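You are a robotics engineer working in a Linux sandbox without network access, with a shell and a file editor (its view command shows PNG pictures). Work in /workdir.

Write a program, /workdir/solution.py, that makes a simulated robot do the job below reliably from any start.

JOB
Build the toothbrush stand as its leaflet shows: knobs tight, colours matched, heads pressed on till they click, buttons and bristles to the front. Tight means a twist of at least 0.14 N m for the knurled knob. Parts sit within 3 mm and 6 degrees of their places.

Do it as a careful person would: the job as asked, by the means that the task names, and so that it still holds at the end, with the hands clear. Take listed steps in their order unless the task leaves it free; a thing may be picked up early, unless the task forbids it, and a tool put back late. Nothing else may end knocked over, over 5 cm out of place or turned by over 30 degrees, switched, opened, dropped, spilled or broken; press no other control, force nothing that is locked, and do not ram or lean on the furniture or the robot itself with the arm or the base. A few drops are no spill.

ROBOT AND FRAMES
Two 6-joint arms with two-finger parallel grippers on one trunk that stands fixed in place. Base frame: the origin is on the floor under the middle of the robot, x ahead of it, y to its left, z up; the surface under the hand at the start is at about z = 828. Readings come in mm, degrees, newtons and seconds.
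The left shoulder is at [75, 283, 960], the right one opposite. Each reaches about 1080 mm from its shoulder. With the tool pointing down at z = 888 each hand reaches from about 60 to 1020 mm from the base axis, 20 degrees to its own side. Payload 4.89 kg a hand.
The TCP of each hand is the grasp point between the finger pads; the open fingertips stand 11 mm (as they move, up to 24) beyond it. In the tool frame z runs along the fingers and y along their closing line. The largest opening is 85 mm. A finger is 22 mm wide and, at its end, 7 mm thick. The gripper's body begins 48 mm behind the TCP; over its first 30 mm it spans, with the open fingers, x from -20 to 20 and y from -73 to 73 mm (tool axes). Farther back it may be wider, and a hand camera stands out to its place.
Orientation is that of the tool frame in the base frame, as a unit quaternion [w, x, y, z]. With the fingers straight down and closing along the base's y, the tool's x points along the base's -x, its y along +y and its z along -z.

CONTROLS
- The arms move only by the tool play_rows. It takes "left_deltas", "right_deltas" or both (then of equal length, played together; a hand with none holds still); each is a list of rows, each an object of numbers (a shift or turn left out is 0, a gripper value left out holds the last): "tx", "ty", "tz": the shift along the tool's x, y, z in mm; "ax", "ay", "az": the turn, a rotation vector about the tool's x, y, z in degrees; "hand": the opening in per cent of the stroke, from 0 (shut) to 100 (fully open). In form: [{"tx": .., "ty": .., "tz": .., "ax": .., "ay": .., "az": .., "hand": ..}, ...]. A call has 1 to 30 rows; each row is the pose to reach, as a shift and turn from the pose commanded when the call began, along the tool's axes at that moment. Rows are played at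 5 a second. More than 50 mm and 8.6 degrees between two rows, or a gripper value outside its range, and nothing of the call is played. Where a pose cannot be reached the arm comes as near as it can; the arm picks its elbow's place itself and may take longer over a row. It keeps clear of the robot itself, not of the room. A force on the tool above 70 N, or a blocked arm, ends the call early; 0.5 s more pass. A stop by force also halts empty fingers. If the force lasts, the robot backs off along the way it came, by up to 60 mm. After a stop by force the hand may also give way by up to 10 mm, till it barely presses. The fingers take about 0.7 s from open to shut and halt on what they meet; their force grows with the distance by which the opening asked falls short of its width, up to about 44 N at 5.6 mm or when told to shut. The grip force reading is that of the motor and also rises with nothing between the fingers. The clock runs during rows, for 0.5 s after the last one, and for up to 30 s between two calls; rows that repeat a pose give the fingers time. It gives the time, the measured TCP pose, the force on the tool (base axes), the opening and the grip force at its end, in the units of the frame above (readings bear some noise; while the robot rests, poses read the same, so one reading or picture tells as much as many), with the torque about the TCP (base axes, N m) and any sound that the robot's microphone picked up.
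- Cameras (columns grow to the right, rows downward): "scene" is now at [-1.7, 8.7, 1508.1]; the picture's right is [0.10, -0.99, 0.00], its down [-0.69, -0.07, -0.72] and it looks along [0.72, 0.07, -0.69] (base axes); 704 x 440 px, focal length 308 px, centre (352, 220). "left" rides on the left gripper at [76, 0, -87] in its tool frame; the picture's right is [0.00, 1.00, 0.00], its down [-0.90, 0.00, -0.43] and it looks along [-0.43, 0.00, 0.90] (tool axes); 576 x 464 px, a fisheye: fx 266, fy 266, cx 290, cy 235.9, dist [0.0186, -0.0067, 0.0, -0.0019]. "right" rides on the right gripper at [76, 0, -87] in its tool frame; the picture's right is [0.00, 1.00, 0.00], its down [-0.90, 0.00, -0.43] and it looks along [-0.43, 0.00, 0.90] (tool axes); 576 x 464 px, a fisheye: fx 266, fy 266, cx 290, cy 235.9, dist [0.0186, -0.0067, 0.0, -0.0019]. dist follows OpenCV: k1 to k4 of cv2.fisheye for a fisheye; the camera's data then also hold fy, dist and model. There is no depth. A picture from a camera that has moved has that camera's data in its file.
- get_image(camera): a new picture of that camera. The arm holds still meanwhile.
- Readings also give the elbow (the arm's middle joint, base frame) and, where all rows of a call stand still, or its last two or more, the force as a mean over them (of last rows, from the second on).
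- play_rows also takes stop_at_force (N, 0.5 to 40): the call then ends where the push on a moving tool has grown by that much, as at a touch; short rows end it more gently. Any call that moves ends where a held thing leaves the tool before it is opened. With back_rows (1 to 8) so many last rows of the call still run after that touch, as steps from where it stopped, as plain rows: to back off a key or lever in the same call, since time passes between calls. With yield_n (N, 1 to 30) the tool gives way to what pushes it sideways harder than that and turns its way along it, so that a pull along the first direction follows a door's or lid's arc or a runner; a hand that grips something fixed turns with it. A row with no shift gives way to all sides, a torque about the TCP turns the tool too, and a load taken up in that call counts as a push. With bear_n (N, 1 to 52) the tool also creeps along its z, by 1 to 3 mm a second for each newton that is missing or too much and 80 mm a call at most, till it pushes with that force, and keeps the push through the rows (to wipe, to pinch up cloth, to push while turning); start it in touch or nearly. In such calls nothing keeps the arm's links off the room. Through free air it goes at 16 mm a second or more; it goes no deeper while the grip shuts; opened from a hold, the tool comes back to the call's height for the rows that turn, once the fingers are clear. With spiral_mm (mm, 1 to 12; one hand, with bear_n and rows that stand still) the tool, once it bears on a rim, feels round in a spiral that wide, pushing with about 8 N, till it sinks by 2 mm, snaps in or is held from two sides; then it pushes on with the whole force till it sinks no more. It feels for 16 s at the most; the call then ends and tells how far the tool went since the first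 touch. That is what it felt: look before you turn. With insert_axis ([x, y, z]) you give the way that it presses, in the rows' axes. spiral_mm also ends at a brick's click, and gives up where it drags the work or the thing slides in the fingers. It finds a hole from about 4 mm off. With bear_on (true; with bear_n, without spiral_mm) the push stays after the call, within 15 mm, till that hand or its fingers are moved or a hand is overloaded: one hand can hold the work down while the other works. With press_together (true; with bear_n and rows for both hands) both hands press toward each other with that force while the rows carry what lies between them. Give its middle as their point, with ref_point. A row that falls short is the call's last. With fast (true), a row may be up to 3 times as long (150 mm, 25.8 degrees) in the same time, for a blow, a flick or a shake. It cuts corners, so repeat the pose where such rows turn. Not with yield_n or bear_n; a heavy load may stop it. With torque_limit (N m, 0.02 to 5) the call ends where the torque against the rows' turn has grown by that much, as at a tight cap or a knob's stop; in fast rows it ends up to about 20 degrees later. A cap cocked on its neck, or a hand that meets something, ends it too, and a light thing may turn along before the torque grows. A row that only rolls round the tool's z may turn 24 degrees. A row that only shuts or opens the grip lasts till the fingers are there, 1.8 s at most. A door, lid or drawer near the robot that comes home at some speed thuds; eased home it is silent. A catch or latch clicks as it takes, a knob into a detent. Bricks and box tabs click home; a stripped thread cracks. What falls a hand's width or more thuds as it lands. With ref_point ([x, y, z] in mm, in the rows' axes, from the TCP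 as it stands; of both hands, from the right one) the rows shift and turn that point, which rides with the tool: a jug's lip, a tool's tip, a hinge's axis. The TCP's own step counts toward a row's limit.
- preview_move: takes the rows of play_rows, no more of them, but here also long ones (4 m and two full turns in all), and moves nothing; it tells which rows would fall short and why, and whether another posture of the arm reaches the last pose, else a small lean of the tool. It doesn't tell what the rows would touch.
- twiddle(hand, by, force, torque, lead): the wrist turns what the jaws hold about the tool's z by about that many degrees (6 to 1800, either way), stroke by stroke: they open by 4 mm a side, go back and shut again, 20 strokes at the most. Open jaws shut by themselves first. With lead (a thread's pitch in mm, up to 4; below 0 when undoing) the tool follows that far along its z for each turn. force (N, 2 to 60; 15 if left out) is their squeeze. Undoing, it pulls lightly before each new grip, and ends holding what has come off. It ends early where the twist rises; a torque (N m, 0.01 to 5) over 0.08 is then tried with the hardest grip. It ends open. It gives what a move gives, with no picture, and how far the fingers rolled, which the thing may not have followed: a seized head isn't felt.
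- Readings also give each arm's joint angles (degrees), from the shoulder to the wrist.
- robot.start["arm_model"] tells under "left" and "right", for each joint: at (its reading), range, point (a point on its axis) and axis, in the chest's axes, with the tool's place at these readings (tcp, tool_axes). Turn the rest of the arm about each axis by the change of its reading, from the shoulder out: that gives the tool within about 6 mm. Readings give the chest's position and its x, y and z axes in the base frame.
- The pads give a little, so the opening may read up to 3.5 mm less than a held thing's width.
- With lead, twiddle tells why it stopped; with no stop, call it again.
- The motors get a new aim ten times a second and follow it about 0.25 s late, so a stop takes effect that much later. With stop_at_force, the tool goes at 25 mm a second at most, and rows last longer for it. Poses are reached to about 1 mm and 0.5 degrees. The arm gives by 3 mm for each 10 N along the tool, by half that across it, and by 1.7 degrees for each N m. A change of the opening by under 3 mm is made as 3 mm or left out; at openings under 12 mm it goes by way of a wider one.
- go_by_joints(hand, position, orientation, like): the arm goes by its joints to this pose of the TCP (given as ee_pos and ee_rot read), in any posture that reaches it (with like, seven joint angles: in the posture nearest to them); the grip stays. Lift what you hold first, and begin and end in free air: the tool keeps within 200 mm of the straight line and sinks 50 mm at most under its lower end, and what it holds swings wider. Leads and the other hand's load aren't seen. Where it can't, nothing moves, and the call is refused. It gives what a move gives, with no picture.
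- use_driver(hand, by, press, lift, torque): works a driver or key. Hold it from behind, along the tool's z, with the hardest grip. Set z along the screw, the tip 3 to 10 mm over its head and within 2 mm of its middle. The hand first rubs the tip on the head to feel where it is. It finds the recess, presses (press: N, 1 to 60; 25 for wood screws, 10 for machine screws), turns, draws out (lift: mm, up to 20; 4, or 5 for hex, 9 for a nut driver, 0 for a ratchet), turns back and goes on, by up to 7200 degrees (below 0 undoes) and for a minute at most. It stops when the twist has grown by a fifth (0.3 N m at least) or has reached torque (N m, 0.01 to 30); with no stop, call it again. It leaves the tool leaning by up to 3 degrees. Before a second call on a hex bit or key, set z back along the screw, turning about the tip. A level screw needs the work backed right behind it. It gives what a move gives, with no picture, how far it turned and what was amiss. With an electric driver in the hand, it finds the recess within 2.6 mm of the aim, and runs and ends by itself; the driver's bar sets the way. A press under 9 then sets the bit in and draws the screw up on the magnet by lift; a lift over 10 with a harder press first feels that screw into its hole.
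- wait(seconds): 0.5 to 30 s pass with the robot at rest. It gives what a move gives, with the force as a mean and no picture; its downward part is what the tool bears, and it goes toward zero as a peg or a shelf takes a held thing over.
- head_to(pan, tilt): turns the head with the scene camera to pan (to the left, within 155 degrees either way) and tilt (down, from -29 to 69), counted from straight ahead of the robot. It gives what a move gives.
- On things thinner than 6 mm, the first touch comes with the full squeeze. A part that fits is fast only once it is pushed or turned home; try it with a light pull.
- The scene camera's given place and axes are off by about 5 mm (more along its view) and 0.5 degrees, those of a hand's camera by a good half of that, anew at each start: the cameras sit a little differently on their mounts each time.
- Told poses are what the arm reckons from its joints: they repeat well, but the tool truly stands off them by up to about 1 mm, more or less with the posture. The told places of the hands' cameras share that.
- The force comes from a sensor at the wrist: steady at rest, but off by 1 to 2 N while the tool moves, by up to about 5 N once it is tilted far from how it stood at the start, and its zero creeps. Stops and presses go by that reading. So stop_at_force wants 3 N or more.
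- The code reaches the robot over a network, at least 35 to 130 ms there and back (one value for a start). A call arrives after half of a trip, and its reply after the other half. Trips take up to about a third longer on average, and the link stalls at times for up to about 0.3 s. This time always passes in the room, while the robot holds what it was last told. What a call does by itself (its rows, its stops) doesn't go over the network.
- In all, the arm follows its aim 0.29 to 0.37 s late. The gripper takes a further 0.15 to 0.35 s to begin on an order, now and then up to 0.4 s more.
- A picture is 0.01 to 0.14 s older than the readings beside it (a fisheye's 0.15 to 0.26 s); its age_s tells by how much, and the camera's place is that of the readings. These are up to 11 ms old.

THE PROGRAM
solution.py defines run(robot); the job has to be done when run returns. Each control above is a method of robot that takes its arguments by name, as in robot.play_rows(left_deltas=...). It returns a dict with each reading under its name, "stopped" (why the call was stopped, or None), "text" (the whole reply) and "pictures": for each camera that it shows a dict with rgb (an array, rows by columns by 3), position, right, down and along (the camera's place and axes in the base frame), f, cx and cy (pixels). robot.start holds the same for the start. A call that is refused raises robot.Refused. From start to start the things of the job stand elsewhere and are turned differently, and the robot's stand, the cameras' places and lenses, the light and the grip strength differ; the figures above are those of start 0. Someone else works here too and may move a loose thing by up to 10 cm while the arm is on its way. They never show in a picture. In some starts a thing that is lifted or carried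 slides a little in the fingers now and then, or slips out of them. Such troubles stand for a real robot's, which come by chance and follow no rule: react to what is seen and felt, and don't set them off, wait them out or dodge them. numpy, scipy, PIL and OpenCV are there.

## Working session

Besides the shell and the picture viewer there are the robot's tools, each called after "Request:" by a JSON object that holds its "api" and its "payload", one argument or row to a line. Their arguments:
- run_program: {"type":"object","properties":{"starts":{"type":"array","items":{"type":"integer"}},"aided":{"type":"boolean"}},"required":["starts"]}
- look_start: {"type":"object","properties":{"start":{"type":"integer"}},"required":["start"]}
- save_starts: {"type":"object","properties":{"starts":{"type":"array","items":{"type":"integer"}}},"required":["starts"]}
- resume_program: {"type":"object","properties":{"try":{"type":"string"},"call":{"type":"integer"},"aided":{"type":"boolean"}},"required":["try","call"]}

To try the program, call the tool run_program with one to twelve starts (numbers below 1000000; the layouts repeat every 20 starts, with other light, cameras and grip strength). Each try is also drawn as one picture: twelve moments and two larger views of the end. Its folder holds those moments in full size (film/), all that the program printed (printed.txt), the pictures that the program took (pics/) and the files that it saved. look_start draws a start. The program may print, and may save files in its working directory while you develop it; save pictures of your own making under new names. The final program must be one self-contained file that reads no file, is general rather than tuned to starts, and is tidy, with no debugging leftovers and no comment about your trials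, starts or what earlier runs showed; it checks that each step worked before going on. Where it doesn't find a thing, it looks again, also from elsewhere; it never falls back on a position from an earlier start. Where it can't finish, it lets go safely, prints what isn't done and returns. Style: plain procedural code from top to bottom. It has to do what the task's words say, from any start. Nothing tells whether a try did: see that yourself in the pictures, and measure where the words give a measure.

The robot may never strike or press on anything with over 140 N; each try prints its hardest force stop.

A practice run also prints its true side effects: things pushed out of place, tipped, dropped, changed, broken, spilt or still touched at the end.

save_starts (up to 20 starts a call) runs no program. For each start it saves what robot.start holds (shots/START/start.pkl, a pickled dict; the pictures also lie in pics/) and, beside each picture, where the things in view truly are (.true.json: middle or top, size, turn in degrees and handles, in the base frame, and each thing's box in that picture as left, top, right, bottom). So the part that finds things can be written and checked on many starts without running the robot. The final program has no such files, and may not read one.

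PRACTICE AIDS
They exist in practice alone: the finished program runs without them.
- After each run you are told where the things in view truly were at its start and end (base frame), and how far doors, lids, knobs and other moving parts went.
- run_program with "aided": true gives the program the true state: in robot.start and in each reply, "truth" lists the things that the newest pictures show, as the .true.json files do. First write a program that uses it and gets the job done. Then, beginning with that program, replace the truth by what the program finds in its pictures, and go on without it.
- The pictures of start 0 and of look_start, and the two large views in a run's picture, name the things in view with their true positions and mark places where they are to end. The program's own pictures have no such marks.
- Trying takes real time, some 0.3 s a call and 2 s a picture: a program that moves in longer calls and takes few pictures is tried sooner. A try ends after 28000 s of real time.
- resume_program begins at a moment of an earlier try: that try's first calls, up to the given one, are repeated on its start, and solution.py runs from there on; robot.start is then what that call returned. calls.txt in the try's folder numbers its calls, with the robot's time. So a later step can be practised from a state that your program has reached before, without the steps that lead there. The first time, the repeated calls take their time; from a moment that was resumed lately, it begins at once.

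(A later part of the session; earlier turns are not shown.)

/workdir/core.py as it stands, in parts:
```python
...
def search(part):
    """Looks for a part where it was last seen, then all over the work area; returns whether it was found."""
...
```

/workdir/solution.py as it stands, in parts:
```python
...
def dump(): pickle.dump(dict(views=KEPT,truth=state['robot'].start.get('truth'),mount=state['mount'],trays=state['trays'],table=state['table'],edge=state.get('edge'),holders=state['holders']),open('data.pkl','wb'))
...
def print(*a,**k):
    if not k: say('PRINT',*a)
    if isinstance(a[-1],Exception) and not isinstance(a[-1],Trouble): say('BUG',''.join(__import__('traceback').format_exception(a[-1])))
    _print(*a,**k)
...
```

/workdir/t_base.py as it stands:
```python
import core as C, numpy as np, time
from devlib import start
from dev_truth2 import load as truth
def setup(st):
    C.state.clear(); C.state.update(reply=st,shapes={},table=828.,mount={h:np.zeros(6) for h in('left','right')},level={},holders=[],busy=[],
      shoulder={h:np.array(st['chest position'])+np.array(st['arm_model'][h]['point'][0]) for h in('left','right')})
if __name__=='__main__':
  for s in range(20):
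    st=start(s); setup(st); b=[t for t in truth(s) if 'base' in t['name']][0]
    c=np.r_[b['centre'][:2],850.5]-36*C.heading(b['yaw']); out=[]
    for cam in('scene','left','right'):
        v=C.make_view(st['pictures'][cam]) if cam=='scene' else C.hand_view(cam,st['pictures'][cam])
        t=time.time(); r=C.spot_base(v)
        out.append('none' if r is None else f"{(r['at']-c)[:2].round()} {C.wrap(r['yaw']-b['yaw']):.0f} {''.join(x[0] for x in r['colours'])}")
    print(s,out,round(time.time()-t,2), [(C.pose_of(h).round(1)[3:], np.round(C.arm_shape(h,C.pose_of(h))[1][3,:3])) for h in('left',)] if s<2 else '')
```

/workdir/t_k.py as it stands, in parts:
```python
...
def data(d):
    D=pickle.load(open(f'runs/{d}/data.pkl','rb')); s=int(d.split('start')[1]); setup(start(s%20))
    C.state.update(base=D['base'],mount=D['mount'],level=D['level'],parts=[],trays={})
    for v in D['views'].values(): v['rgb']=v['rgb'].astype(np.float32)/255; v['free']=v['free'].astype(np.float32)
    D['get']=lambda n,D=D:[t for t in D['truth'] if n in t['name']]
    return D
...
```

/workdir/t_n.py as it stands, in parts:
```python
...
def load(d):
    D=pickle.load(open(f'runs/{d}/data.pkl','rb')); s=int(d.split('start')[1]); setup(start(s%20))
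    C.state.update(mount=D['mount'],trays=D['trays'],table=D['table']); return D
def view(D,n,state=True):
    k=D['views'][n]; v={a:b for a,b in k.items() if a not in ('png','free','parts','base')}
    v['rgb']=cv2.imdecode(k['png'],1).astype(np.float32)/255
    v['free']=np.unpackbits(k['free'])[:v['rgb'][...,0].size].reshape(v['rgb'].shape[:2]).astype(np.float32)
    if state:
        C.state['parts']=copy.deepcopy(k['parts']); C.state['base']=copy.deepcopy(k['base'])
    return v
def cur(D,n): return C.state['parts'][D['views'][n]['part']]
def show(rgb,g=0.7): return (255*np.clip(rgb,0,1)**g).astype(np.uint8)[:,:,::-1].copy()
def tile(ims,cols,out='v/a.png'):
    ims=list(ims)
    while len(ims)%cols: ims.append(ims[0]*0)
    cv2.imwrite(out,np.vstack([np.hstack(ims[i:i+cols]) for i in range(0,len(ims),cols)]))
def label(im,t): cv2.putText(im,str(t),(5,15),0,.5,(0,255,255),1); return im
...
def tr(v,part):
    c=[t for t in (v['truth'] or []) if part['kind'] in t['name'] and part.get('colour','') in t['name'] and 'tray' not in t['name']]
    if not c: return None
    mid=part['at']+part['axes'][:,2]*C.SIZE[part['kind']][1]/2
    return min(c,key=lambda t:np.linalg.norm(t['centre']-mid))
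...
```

```bash
cd /workdir && cat > t_y.py <<'E'
from t_n import *
ims=[]
for r,ns in (('044_start247',(50,51)),('044_start254',(42,43)),('040_start224',(44,45))):
    D=load(r)
    for n in ns:
        v=view(D,n); p=cur(D,n); t=tr(v,p)
        print(r,n,D['views'][n]['tag'],p['kind'],p.get('colour'),p.get('held'),np.round(p['grip'][0],1),t and (t['centre'],t['tilt'],t['yaw'], {k:t[k] for k in t if k not in('centre','tilt','yaw')}))
        ims.append(label(show(v['rgb']),f'{r} {n}'))
tile(ims,2)
E
python3 t_y.py; grep -n -A28 "INSTALL.*handle" runs/044_start247/out.txt | sed -n '1,200p' | cut -c1-210 | grep -n "" | sed -n '25,75p'
```

```text
044_start247 50 hover/insert handle blue right [  0.9   0.  108.5] ([669.0, 132.0, 988.0], 12, -98.0, {'name': 'blue brush handle', 'size': [26.0, 26.0, 150.0], 'foot_top_z': [911.0, 1064.0]})
044_start247 51 insert/advance handle blue right [  1.1  -0.2 151.6] ([671.0, 130.0, 1002.0], 12, -98.0, {'name': 'blue brush handle', 'size': [26.0, 26.0, 150.0], 'foot_top_z': [926.0, 1079.0]})
044_start254 42 hover/insert handle pink right [ -0.6   0.  108.1] ([673.0, 72.0, 984.0], 26, -95.0, {'name': 'pink brush handle', 'size': [26.0, 26.0, 150.0], 'foot_top_z': [909.0, 1058.0]})
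044_start254 43 insert/advance handle pink right [ -0.6   0.  108.1] ([671.0, 69.0, 978.0], 34, -87.0, {'name': 'pink brush handle', 'size': [26.0, 26.0, 150.0], 'foot_top_z': [907.0, 1049.0]})
040_start224 44 hover/insert handle blue right [ 34.9  -0.  102.4] ([853.0, 38.0, 1000.0], 0, -97.0, {'name': 'blue brush handle', 'size': [26.0, 26.0, 150.0], 'foot_top_z': [925.0, 1075.0]})
040_start224 45 insert/advance handle blue right [ 33.2  -0.6 104.4] ([848.0, 33.0, 994.0], 3, -97.0, {'name': 'blue brush handle', 'size': [26.0, 26.0, 150.0], 'foot_top_z': [918.0, 1069.0]})
25:120- 542.6  down 4 N left 52.9 [660.2, 126.6, 1053.8, 25.4, -4.2] F=[-0.3, -0.6, -0.1] op=21.2
26:121- 544.9  down 9 N left 52.8 [659.6, 125.8, 1053.6, 25.6, -4.5] F=[-0.3, -0.6, 0.7] op=21.2
27:122- 548.5  poise miss [-0.1, -0.2, 0.3] [660.8, 127.9, 1069.6, 25.5, -4.2] F=[-0.3, -0.2, -1.4] op=21.2
28:123- 550.3  down 4 N left 52.9 [660.7, 127.8, 1053.8, 25.5, -4.2] F=[-0.1, -0.6, 0.5] op=21.2
29:124- 552.6  down 9 N left 52.9 [660.3, 127.6, 1053.7, 25.4, -4.5] F=[-0.3, -0.4, 0.7] op=21.2
30:--
31:181: 770.9 INSTALL pink handle -22.5 cpu 23
32:182- 770.9  plan ('right', [725.0, -199.0, 940.0, 31.0, 0.0], 25, [661.0, 87.0, 850.0], 0)
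33:183- 774.4  find pink handle True [723.0, -197.4, 831.8] err [1.0, 0.6, -0.2] yaw 1.0 lean 0.0/0 0.75(57) 0.74(56) v90
34:184- 780.7  took True [723.0, -197.3, 939.7, 30.9, -0.0] F=[0.0, -0.2, 0.0] op=25.5
35:185- 789.4  stand True [659.2, 64.2, 850.3] -94.68 0.70(129)
36:186- 789.4  grip [-0.5, 0.5, 111.9] err [1.3, 0.7, -0.6] yaw 2.8 lean 0.1/0 0.53(54) 0.56(56) 0.57(59) 0.06(6) 0.06(6) 0.57(57) v91
37:187- 790.7  poise miss [-0.5, 0.2, -0.2] [661.0, 85.9, 1028.3, 25.2, -0.1] F=[-0.3, -0.5, -0.9] op=25.5
38:188- 794.5  down 4 N left 2.1 [660.5, 86.2, 961.2, 25.2, -0.1] F=[-0.7, -0.3, 0.9] op=25.5
39:189- 801.4  inspect pink handle True False [-0.0, -0.1, 0.0] err [0.8, 0.5, 0.3] yaw 3.3 lean 0.2/0 z -0.1 0.88(67) v92
40:190- 801.4  label -3.3 err [1.0, 0.5, 0.3] yaw 0.1 lean 0.0/0 v92
41:191: 801.4 INSTALL green handle 22.5 cpu 24
42:192- 801.4  plan ('right', [728.0, -385.0, 940.0, -59.0, 0.0], -65, [657.0, 42.0, 850.0], 0)
43:193- 805.8  find green handle True [725.1, -384.0, 831.8] err [1.1, 0.0, -0.2] yaw 0.0 lean 0.0/0 0.72(55) 0.72(55) 0.17(13) v93
44:194- 812.1  took True [725.3, -384.0, 939.8, -59.3, -0.1] F=[-0.1, -0.6, 0.2] op=25.5
45:195- 824.0  stand True [658.9, 64.5, 850.3] -94.65 0.60(107)
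46:196- 824.0  grip [0.8, 0.7, 111.5] err [1.6, -0.7, -0.2] yaw 3.2 lean 0.6/0 0.61(61) 0.60(61) 0.60(61) 0.14(15) 0.13(14) 0.59(57) v94
47:197- 826.5  poise miss [-0.3, -0.4, 0.1] [656.1, 42.3, 1027.7, -64.6, -0.6] F=[-0.4, -0.6, -0.8] op=25.5
48:198- 830.2  down 4 N left 2.4 [655.4, 41.9, 961.2, -64.6, -0.5] F=[-0.6, -0.8, 1.0] op=25.5
49:199- 837.5  inspect green handle True False [0.0, 0.2, 0.0] err [2.0, 0.8, 0.3] yaw 3.3 lean 0.4/0 z -0.3 0.86(65) v95
50:200- 837.5  label -2.5 err [2.1, 0.3, 0.3] yaw 0.9 lean 0.0/0 v95
51:201: 837.5 INSTALL orange handle 67.5 cpu 26
52:202- 837.5  plan ('right', [726.0, -261.0, 940.0, 61.0, 0.0], 55, [653.0, -3.0, 850.0], 0)
53:203- 841.5  find orange handle True [723.4, -258.9, 831.8] err [1.4, 1.1, -0.2] yaw 1.0 lean 0.0/0 0.53(40) 0.30(23) 0.07(5) v96
54:204- 847.9  took True [723.7, -258.5, 939.6, 60.9, -0.4] F=[-0.4, -0.5, 0.0] op=25.5
55:205- 856.8  stand True [658.9, 64.3, 850.3] -94.73 0.60(67)
56:206- 856.8  grip [0.9, -0.3, 108.0] err [1.1, 0.8, -0.1] yaw 0.2 lean 0.4/0 0.80(79) 0.80(81) 0.84(84) 0.23(25) 0.21(23) 0.79(79) v97
57:207- 859.3  poise miss [-0.2, -0.3, -0.2] [653.6, -1.8, 1024.5, 55.1, -0.1] F=[-0.2, -0.5, -0.9] op=25.5
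58:208- 863.1  down 4 N left 2.1 [654.1, -1.9, 957.4, 55.1, -0.1] F=[-0.4, -1.2, 0.8] op=25.5
59:209- 870.3  inspect orange handle True False [0.0, 0.0, 0.0] err [1.5, -0.1, 0.3] yaw 0.3 lean 0.1/0 z -0.1 0.84(64) v98
60:210- 870.3  label -0.2 err [1.4, 0.0, 0.3] yaw 0.1 lean 0.0/0 v98
61:211- 871.8  label -2.8 err [0.8, 0.6, 0.3] yaw 0.4 lean 0.0/0 v99
62:212- 871.8  label -3.0 err [2.1, 0.1, 0.3] yaw 0.3 lean 0.0/0 v99
63:213- 871.8  label 0.3 err [1.4, 0.0, 0.3] yaw 0.6 lean 0.0/0 v99
64:214- 871.8 INSTALL pink head -22.5 cpu 27
65:215- 871.8  plan ('right', [633.0, -387.0, 888.0, 1.0, 0.0], -5, [661.0, 87.0, 993.0], 0)
66:216- 876.3  find pink head True [628.4, -384.6, 831.8] err [1.4, 0.4, -0.2] yaw 0.0 lean 0.0/0 0.63(36) v100
67:217- 881.2  took True [627.7, -384.6, 887.9, 0.8, -0.1] F=[-0.4, -1.1, 0.0] op=12.9
68:218- 895.5  stand True [658.9, 64.1, 850.3] -94.66 0.54(102)
69:219- 895.5  grip [-0.2, 0.6, 56.8] err [1.8, 0.3, -0.7] yaw 0.2 lean 0.1/0 0.86(49) v101
70:220- 895.5  aim [-0.0, -0.3, -0.0] 0.78(59)
71:221- 896.8  poise miss [-0.3, 0.4, 0.1] [660.6, 85.7, 1060.0, -5.0, -0.1] F=[0.0, -0.8, 0.5] op=12.9
72:222- 898.6  down 4 N left 2.2 [660.3, 85.7, 1049.3, -5.0, -0.1] F=[-0.6, -0.6, 0.5] op=12.9
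73:223- 901.6     > play_rows ['heard: snap']
74:224- 903.0  pressed [660.6, 86.3, 1035.5, -5.2, -0.5] F=[0.4, 0.1, 3.1] op=12.9
75:225- 906.4  inspect pink head True True [-0.7, -0.5, -13.0] err [2.0, 0.1, 0.3] yaw 0.3 lean 0.0/0 z -13.2 0.74(42) v102
```

View /workdir/v/a.png

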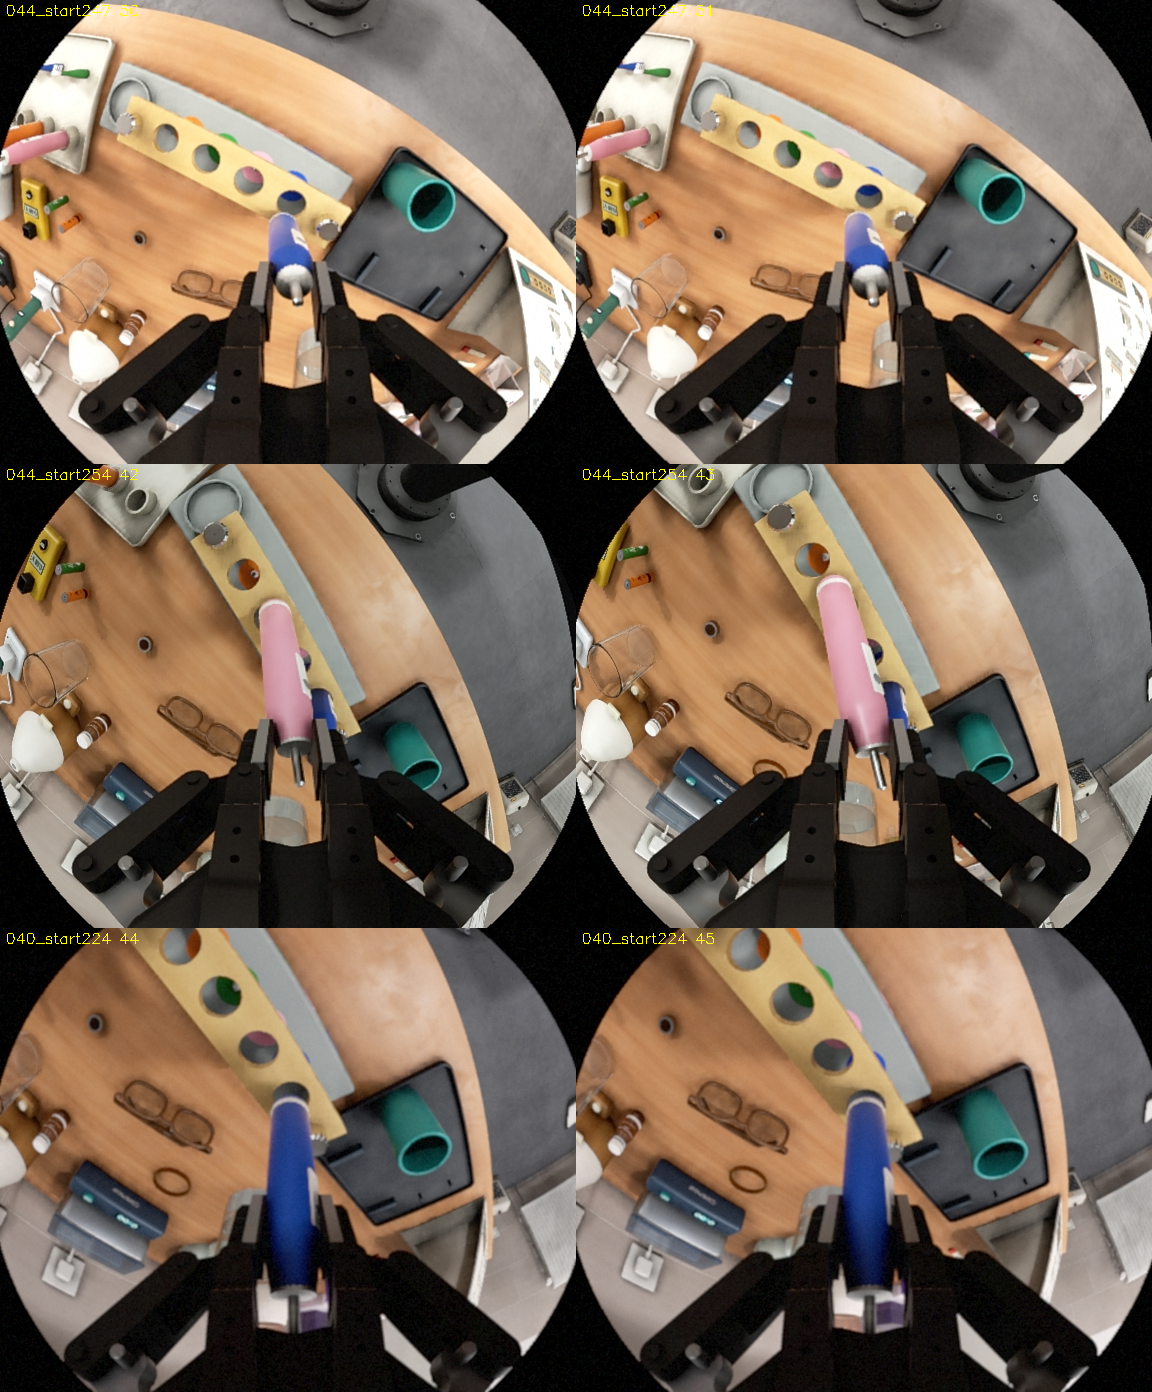

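```bash
cd /workdir && ls runs | awk -F_ '{print $1}' | sort | uniq -c | tr '\n' ' ' ; ls runs/*/data.pkl | wc -l; nproc; cat > t_gs.py <<'E'
# collects held-part views
import glob,re,pickle,sys,numpy as np
out=[]
for f in sorted(glob.glob('runs/0[2-9]*/data.pkl')):
    r=f.split('/')[1]
    try: D=pickle.load(open(f,'rb')); L=open(f'runs/{r}/out.txt').read().split('\n')
    except Exception as e: continue
    for n,k in enumerate(D['views']):
        if k.get('part') is None or k['tag'] not in('hover/insert','insert/advance') or not k.get('truth'): continue
        p=k['parts'][k['part']]
        if p['kind'] not in('handle','spacer','beaker') or not p.get('held'): continue
        op=None
        for i,l in enumerate(L):
            if ' grip ' in l and l.endswith(f' v{n}'):
                for m in L[i:i+4]:
                    x=re.search(r'op=([\d.]+)',m)
                    if x: op=float(x.group(1)); break
        if op is None: continue
        out.append((r,n,op,k))
pickle.dump(out,open('grips.pkl','wb'))
import collections; print(collections.Counter(o[3]['parts'][o[3]['part']]['kind'] for o in out))
E
python3 t_gs.py; ls -la grips.pkl; sed -n 1,400p src/f_find.py
```

```text
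      1 002       1 003       1 004       6 005       1 006       4 007       1 008       4 009       4 010       4 011       4 012       4 013       1 014       1 015       4 016       1 017       1 018       1 019       4 020       8 021       4 022       4 023       4 024       4 025       4 026       4 027       4 028       8 029      12 030       8 032       1 033       1 034       1 035       1 036      12 037       8 038       8 039      12 040       1 041       1 042      12 043      12 044 158
2
Counter({'handle': 307, 'spacer': 263, 'beaker': 84})
-rw-r--r-- 1 agent agent 283497570 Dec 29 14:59 grips.pkl


# ---------------------------------------------------------------- finding the parts

def blend(views, grid, name):
    """How well the named colour fits at the grid's points, averaged over the views that see them."""
    total, seen = 0.03, 0.1
    for view in views:
        free = sample(view, grid, "free")
        total, seen = total + sample(view, grid, name) * free, seen + free
    return smooth(total / seen, 1)


def floor_grid(centre, spread, cell):
    grid = level_grid(centre, spread, spread, cell)
    grid[..., 2] = floor_under(grid)
    return grid


def peaks(grid, score, apart, least):
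    """The best few places on a grid, some way apart."""
    score, found = score.copy(), []
    while len(found) < 6 and score.max() > least:
        found.append((grid.reshape(-1, 3)[score.argmax()].copy(), score.max()))
        score[np.linalg.norm((grid - found[-1][0])[..., :2], axis=2) < apart] = -1
    return found


def spot_tray(views, near, colour):
    """A tray of the given colour."""
    grid = level_grid(np.r_[near[:2], state["table"] + TRAY_RIM - 4], 270, 300, 3.0)
    inside = blend(views, grid, colour)
    outside = 1 - inside
    rim = [(sign * TRAY_HALF[0], across, sign, 0) for sign in (-1, 1) for across in (-80, -50, -20, 10, 30)]
    rim += [(along, -TRAY_HALF[1], 0, -1) for along in range(-105, 106, 30)]
    probes = [(layer, along + out * x, across + out * y)
              for along, across, x, y in rim for layer, out in ((inside, -7), (outside, 6))]
    at, yaw, score = match(grid, probes, range(-120, -59, 2))
    return {"at": np.r_[at[:2], state["table"]], "yaw": yaw} if score > 0.7 else None


def bare_reach(views, point, way, least):
    """How far from a point the counter, followed from some way off, stays bare in a direction."""
    grid = level_grid(np.array([least + 54.0, 0, 0]), 54, 70, 2.0)
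    bare = blend(views, point + grid @ yaw_axes(way).T, "wood").mean(1)
    return grid[np.argmax(np.r_[bare[:-1] < 0.7, True]), 0, 0] - 3


def spot_plate(views, near, spread):
    """Where the plate may be if it lies level, its foot as high as the given point."""
    grid = level_grid(near + UP * SIZE["plate"][1], spread + 130, spread + 130, 2.5)
    wood = blend(views, grid, "bamboo")
    bare = 1 - wood
    probes = [(wood, along, across) for along in (-115, -92, -45, 0, 45, 92, 115) for across in (-19, 19)]
    probes += [(bare, along, across) for along in (-92, -30, 30, 92) for across in (-31, 31)]
    probes += [(bare, along, across) for along in (-127, 127) + DISCS for across in (-4, 4)]
    at, yaw, score = match(grid, probes, range(-180, 0, 3))
    return [(at - UP * SIZE["plate"][1], yaw_axes(yaw))] if score > 0.6 else []


def body_likeness(views, part, feet, axis):
    """How well a handle, head or beaker with its foot at each of the points fits the views."""
    profile = np.array(PROFILE[part["kind"]])
    colour = part.get("colour", "teal")
    heights = {"handle": (35, 55, 108, 122), "head": (4, 14, 26), "beaker": (8, 42, 78)}[part["kind"]]
    total, seen = 0.0, 0.3
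    for view in views:
        for height in heights:
            centres = feet + height * axis
            aside = unit(np.cross(axis, centres - view["place"]))
            inner, outer = 0.5 * np.interp(height, *profile.T) * aside, (SIZE[part["kind"]][0] + 5) * aside
            fit = sum(sample(view, centres + side * inner, colour) - 0.7 * sample(view, centres + side * outer, colour)
                      for side in (-1, 1)) / 2
            free = sample(view, centres, "free")
            total, seen = total + fit * free, seen + free
    return smooth(total / seen, 1)


def top_likeness(views, kind, feet):
    """How well the top of a spacer, knob or beaker with its foot at each of the points fits the views.

    A steel top is brighter than the tray, and less colourful than the counter.
    """
    cell = feet[1, 0, 0] - feet[0, 0, 0]
    inner, outer = {"spacer": (3.9, 7.8), "knob": (-1, 9.7), "beaker": (23.5, 28.0)}[kind]
    radii = np.linalg.norm(level_grid(np.zeros(3), round(outer + 3), round(outer + 3), cell), axis=2)
    pattern = (np.clip(outer - radii + 0.5, 0, 1) * np.clip(radii - inner + 0.5, 0, 1)).astype(np.float32)
    pattern -= pattern.mean()
    tops, total, seen = feet + UP * SIZE[kind][1], 0.01, 0.04
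    for view in views:
        free, rgb = sample(view, tops, "free"), sample(view, tops)
        if kind == "beaker":
            marks = [rgb[..., 1] * sample(view, tops, "teal")]
        else:
            marks = [rgb.min(2), np.clip(0.6 - 1.2 * np.ptp(rgb, axis=2), 0, 1) ** 2]
        total, seen = total + np.sqrt(np.clip(marks, 0, 0.75)) * free, seen + free
    scores = []
    for layer in total / seen:
        picture = np.pad(layer.astype(np.float32), len(pattern) // 2, mode="edge")
        contrast = cv2.matchTemplate(picture, pattern, cv2.TM_CCORR) / (pattern ** 2).sum()
        scores.append(cv2.matchTemplate(picture, pattern, cv2.TM_CCOEFF_NORMED) * np.clip(contrast / 0.12, 0, 1))
    return np.where(floor_under(feet) == state["table"] + TRAY_FLOOR, scores[0], np.max(scores, 0))


def ruled_out(part, at, axes):
    """Whether the part, put there, would be inside something else or where it was twice sought in vain.

    The light tray and the things at the back of the counter are too easily taken for steel parts.
    """
    points = at + np.outer((0.5, 0.75), axes[:, 2]) * SIZE[part["kind"]][1]
    if part["kind"] in ("spacer", "knob") and (distances(points, tray_block("right")[None]).min() < 12
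                                               or points[0, 0] > state["edge"] + BARE_DEPTH):
        return True
    return (distances(points, obstacles([part])).min() < -2
            or sum(np.linalg.norm(points[0] - miss) < 8 for miss in part.get("missed", ())) > 1)


def spot_upright(views, part, near, spread, perches):
    """Where the part may stand, on the floor or at any of the given heights above it; the likeliest place first."""
    kind, found = part["kind"], []
    slim = kind in ("handle", "head")
    for perch in perches:
        feet = floor_grid(near, spread + SIZE[kind][0] + 4, 2.0 if slim else 1.0) + UP * perch
        likeness = body_likeness(views, part, feet, UP) if slim else top_likeness(views, kind, feet)
        found += peaks(feet, likeness, SIZE[kind][0] + 5, 0.25 if kind in PROFILE else 0.4)
    axes = yaw_axes(yaw_of(part) if "axes" in part else -90.0)
    return [(foot, axes) for foot, _ in sorted(found, key=lambda peak: -peak[1])]


def find_upright(views, part, near, spread, perches=(0,)):
    """Looks for the part standing near a point; notes where it is and returns whether it was found."""
    kind, lost, fallen = part["kind"], part.get("lost"), part.get("fallen")
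    steel, plate = kind in ("spacer", "knob"), kind == "plate"
    guesses = spot_plate(views, near, spread) if plate else spot_upright(views, part, near, spread, perches)
    if lost and "at" in part and (upright(part) or plate):
        guesses.append((part["at"].copy(), part["axes"]))
    play = (8, 8, 5, 0.3, 0.3, 5) if plate else (8, 8, 4 * (len(perches) > 1), 0, 0, 0)
    if fallen and kind == "beaker":
        play = (8, 8, 4, 6, 6, 0)
    elif fallen and plate and len(views) > 1:  # it may lean either way, and a guess be off by a hole
        leans = Rotation.from_euler("xy", ((0, 0), (-32, 0), (32, 0), (0, -15), (0, 15)), degrees=True).as_matrix()
        guesses = [(at + axes @ lean @ (along, 0, 0), axes @ lean)
                   for at, axes in guesses for lean in leans for along in (0, -45, 45)]
        play = (8, 8, 15, 8, 8, 5)
    fits = [fit_outline(views, outline_of(dict(part, axes=axes)), at, axes, play, (3, 1.5) if steel else (8, 4, 2))
            for at, axes in guesses]
    least = ({"spacer": 0.6, "knob": 0.52, "head": 0.52} if lost else {"handle": 0.3}).get(kind, 0.4)
    fits = [fit for fit in fits if fit[2] > least and not ruled_out(part, *fit[:2])]
    if fits:
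        if lost or "at" in part:
            fits.sort(key=lambda fit: 0.01 * (not plate) * np.linalg.norm(fit[0] - part.get("at", fit[0])) - fit[2])
        at, axes, _, _ = fits[0]
        if not plate and at[2] < floor_under(at) + 3:
            at[2] = floor_under(at)
        part.update(at=at, axes=axes)
    return bool(fits)


def find_standing(views, part, near, spread):
    """Looks for the part near a point, where it may also have come to rest on a rim or on the stand."""
    if part["kind"] == "plate":
        return any(find_upright(views, part, np.r_[near[:2], state["table"] + height], spread) for height in (12, 50, 88))
    return find_upright(views, part, near, spread, (0, 7, 14))


def streak_likeness(layers, kind, direction):
    """How well the streaky shine of a spacer or knob that lies that way fits each view's layers at each point."""
    length, half = SIZE[kind][1], {"spacer": 5.0, "knob": 7.5}[kind]
    offsets = level_grid(np.zeros(3), length // 2 + 14, length // 2 + 14, 1.0) @ yaw_axes(direction)
    along, across = np.abs(offsets[..., 0]), np.abs(offsets[..., 1])
    zones = [(along < length / 2 - 1) & (across < half) & (side * offsets[..., 1] >= 0) & (end * offsets[..., 0] >= 0)
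             for side in (-1, 1) for end in (-1, 1)]
    zones.append((np.abs(along - length / 2 - 9) < 4) & (across < half))
    zones.append((along < length / 2) & (np.abs(across - half - 9) < 2))
    c, s, _ = heading(direction)
    total, seen = 0.0, 0.3
    for slope_x, slope_y, grey, free in layers:
        crosswise, lengthwise = np.minimum(np.abs([slope_y * c - slope_x * s, slope_x * c + slope_y * s]) / 0.12, 1)
        total, seen = total + (crosswise - 1.5 * lengthwise) * grey * free, seen + free
    means = [cv2.filter2D((total / seen).astype(np.float32), -1, (zone / zone.sum()).astype(np.float32)) for zone in zones]
    return np.min(means[:4], 0) - np.maximum(np.max(means[4:], 0), 0)


def spot_lying(views, part, near, spread):
    """Where the part may lie on its side: its middle and the way its axis points."""
    kind = part["kind"]
    radius, length = SIZE[kind]
    grid = floor_grid(near, spread + length / 2, 2.0 if kind in PROFILE else 1.0) + UP * radius
    if kind not in PROFILE:
        layers = []
        for view in views:
            slopes = np.gradient(smooth(np.sqrt(np.clip(sample(view, grid).mean(2), 0, 1)), 0.6))
            layers.append((*slopes, sample(view, grid, "grey"), sample(view, grid, "free")))
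        directions = np.arange(0, 180, 6 if kind == "spacer" else 10)
        scores = np.array([streak_likeness(layers, kind, direction) for direction in directions])
        ways = directions[scores.argmax(0)].ravel()
        return [(at, ways[np.linalg.norm(grid - at, axis=2).argmin()], score)
                for at, score in peaks(grid, scores.max(0), length, 0.13)]
    heights, radii = np.array(PROFILE[kind]).T
    inside = blend(views, grid, part.get("colour", "teal"))
    outside = 1 - inside
    probes = [(outside, height - length / 2, across) for height in (-7, heights[-1] + 12) for across in (-3, 0, 3)]
    for height in np.linspace(4, heights[-1] - 4, 7):
        for side in (-1, 1):
            radius = np.interp(height, heights, radii)
            probes.append((inside, height - length / 2, side * 0.5 * radius))
            probes.append((outside, height - length / 2, side * (radius + 5)))
    found = []
    for _ in range(3):
        at, direction, score = match(grid, probes, range(0, 360, 6))
        if score < 0.68:
            break
        found.append((at, direction, score))
        inside[np.linalg.norm((grid - at)[..., :2], axis=2) < length / 2] = 0
    return found


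def find_lying(views, part, near, spread):
    """Looks for the part lying near a point; notes where it is and returns whether it was found."""
    kind = part["kind"]
    length, found = SIZE[kind][1], []
    guesses = spot_lying(views, part, near, spread) if kind != "plate" else []
    if kind in PROFILE and "at" in part and not upright(part):
        guesses.insert(0, (middle_of(part), bearing(part["axes"][:, 2]), 1.0))
    for middle, direction, _ in guesses:
        axes = lying_axes(direction)
        fits = [(middle - axes[:, 2] * length / 2, axes, 1.0, 0)]
        if kind in PROFILE:
            other_end = fits[0][0] + axes[:, 2] * (PROFILE[kind][-1][0] + 2), lying_axes(direction + 180)
            fits = [fit_outline(views, outline_of(dict(part, axes=axes)), *guess, (8, 8, 6, 10, 10, 10), (8, 5, 3, 1.5))
                    for guess in (fits[0][:2], other_end)]
        found.append(max(fits, key=lambda fit: fit[3]))
    found = [fit for fit in found if fit[2] > 0.45 and not ruled_out(part, *fit[:2])]
    if found:
        at, axes, _, _ = max(found, key=lambda fit: fit[2])
        part.update(at=at, axes=axes)
    return bool(found)


def end_darkness(views, part, height):
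    """How dark the middle of one end of a part looks, from 0 to 1; middling if no view shows that end."""
    outward = part["axes"][:, 2] * (1 if height else -1)
    centre = part["at"] + height * part["axes"][:, 2]
    points = circle(centre, 0.15 * SIZE[part["kind"]][0], 8, part["axes"])[0][None]
    around = circle(centre, 0.65 * SIZE[part["kind"]][0], 16, part["axes"])[0][None]
    if part["kind"] == "beaker":
        around = circle(middle_of(part), SIZE["beaker"][0], 16, part["axes"])[0][None]
    shares = [sample(view, points).mean() / (np.median(sample(view, around).mean(2)) + 0.02) for view in views
              if unit(view["place"] - centre) @ outward > 0.3 and sample(view, points, "free").min() > 0.5]
    return 1 - min(np.median(shares), 1) if shares else 0.3


def bristle_yaw(views, part):
    """The yaw of an upright head, from its blue bristles or, if glare bleaches them, from the shape of its brush."""
    ways = np.array([heading(angle) for angle in range(0, 360, 2)])
    grid = part["at"] + np.array([60, 61.5, 63])[:, None, None] * UP + 10 * ways
    total, seen = 0.0, 0.2
    for view in views:
        weight = sample(view, grid, "free") * np.clip(4 * (unit(view["place"] - grid) * ways).sum(2) - 0.6, 0, 1)
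        total, seen = total + (sample(view, grid, "bristle") * weight).sum(0), seen + weight.sum(0)
    share = total / seen
    score = np.mean([np.roll(share, step) for step in range(-9, 10)], 0) - np.mean(
        [np.roll(share, side * step) for step in range(14, 24) for side in (-1, 1)], 0)
    if score.max() < 0.15:
        fits = [fit_outline(views, brush_outline, part["at"], yaw_axes(yaw), (1, 1, 1, 0, 0, 12), (2, 1.2))
                for yaw in range(0, 360, 15)]
        return bearing(max(fits, key=lambda fit: fit[3])[1][:, 0])
    steps = score.argmax() + np.arange(-15, 16)
    weights = np.maximum(share[steps % 180] - 0.25 * score.max(), 0)
    return wrap(2 * (weights @ steps) / weights.sum() + 90)


def label_yaw(views, part):
    """The yaw of an upright handle; None if the views do not show its button and label."""
    def outline(*seen):
        return [limbs(*seen, PROFILE["handle"], 66) + (part["colour"], None)] + label_outline(*seen)

    best, most = None, 20
    for view, turn in itertools.product(views, range(-45, 46, 15)):
        sight = unit(view["place"] - middle_of(part))
        if sight[2] < 0.92:
            at, axes, _, _ = fit_outline([view], outline, part["at"], yaw_axes(bearing(sight) + 90 + turn),
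                                         (1.5, 1.5, 1.5, 0.5, 0.5, 15), (2.5, 2, 1.2))
            count = fit_outline([view], label_outline, at, axes, np.zeros(6), (1.2,))[3]
            if count > most and -axes[:, 1] @ heading(bearing(sight)) > 0.6:
                best, most = bearing(axes[:, 0]), count
    return best
```

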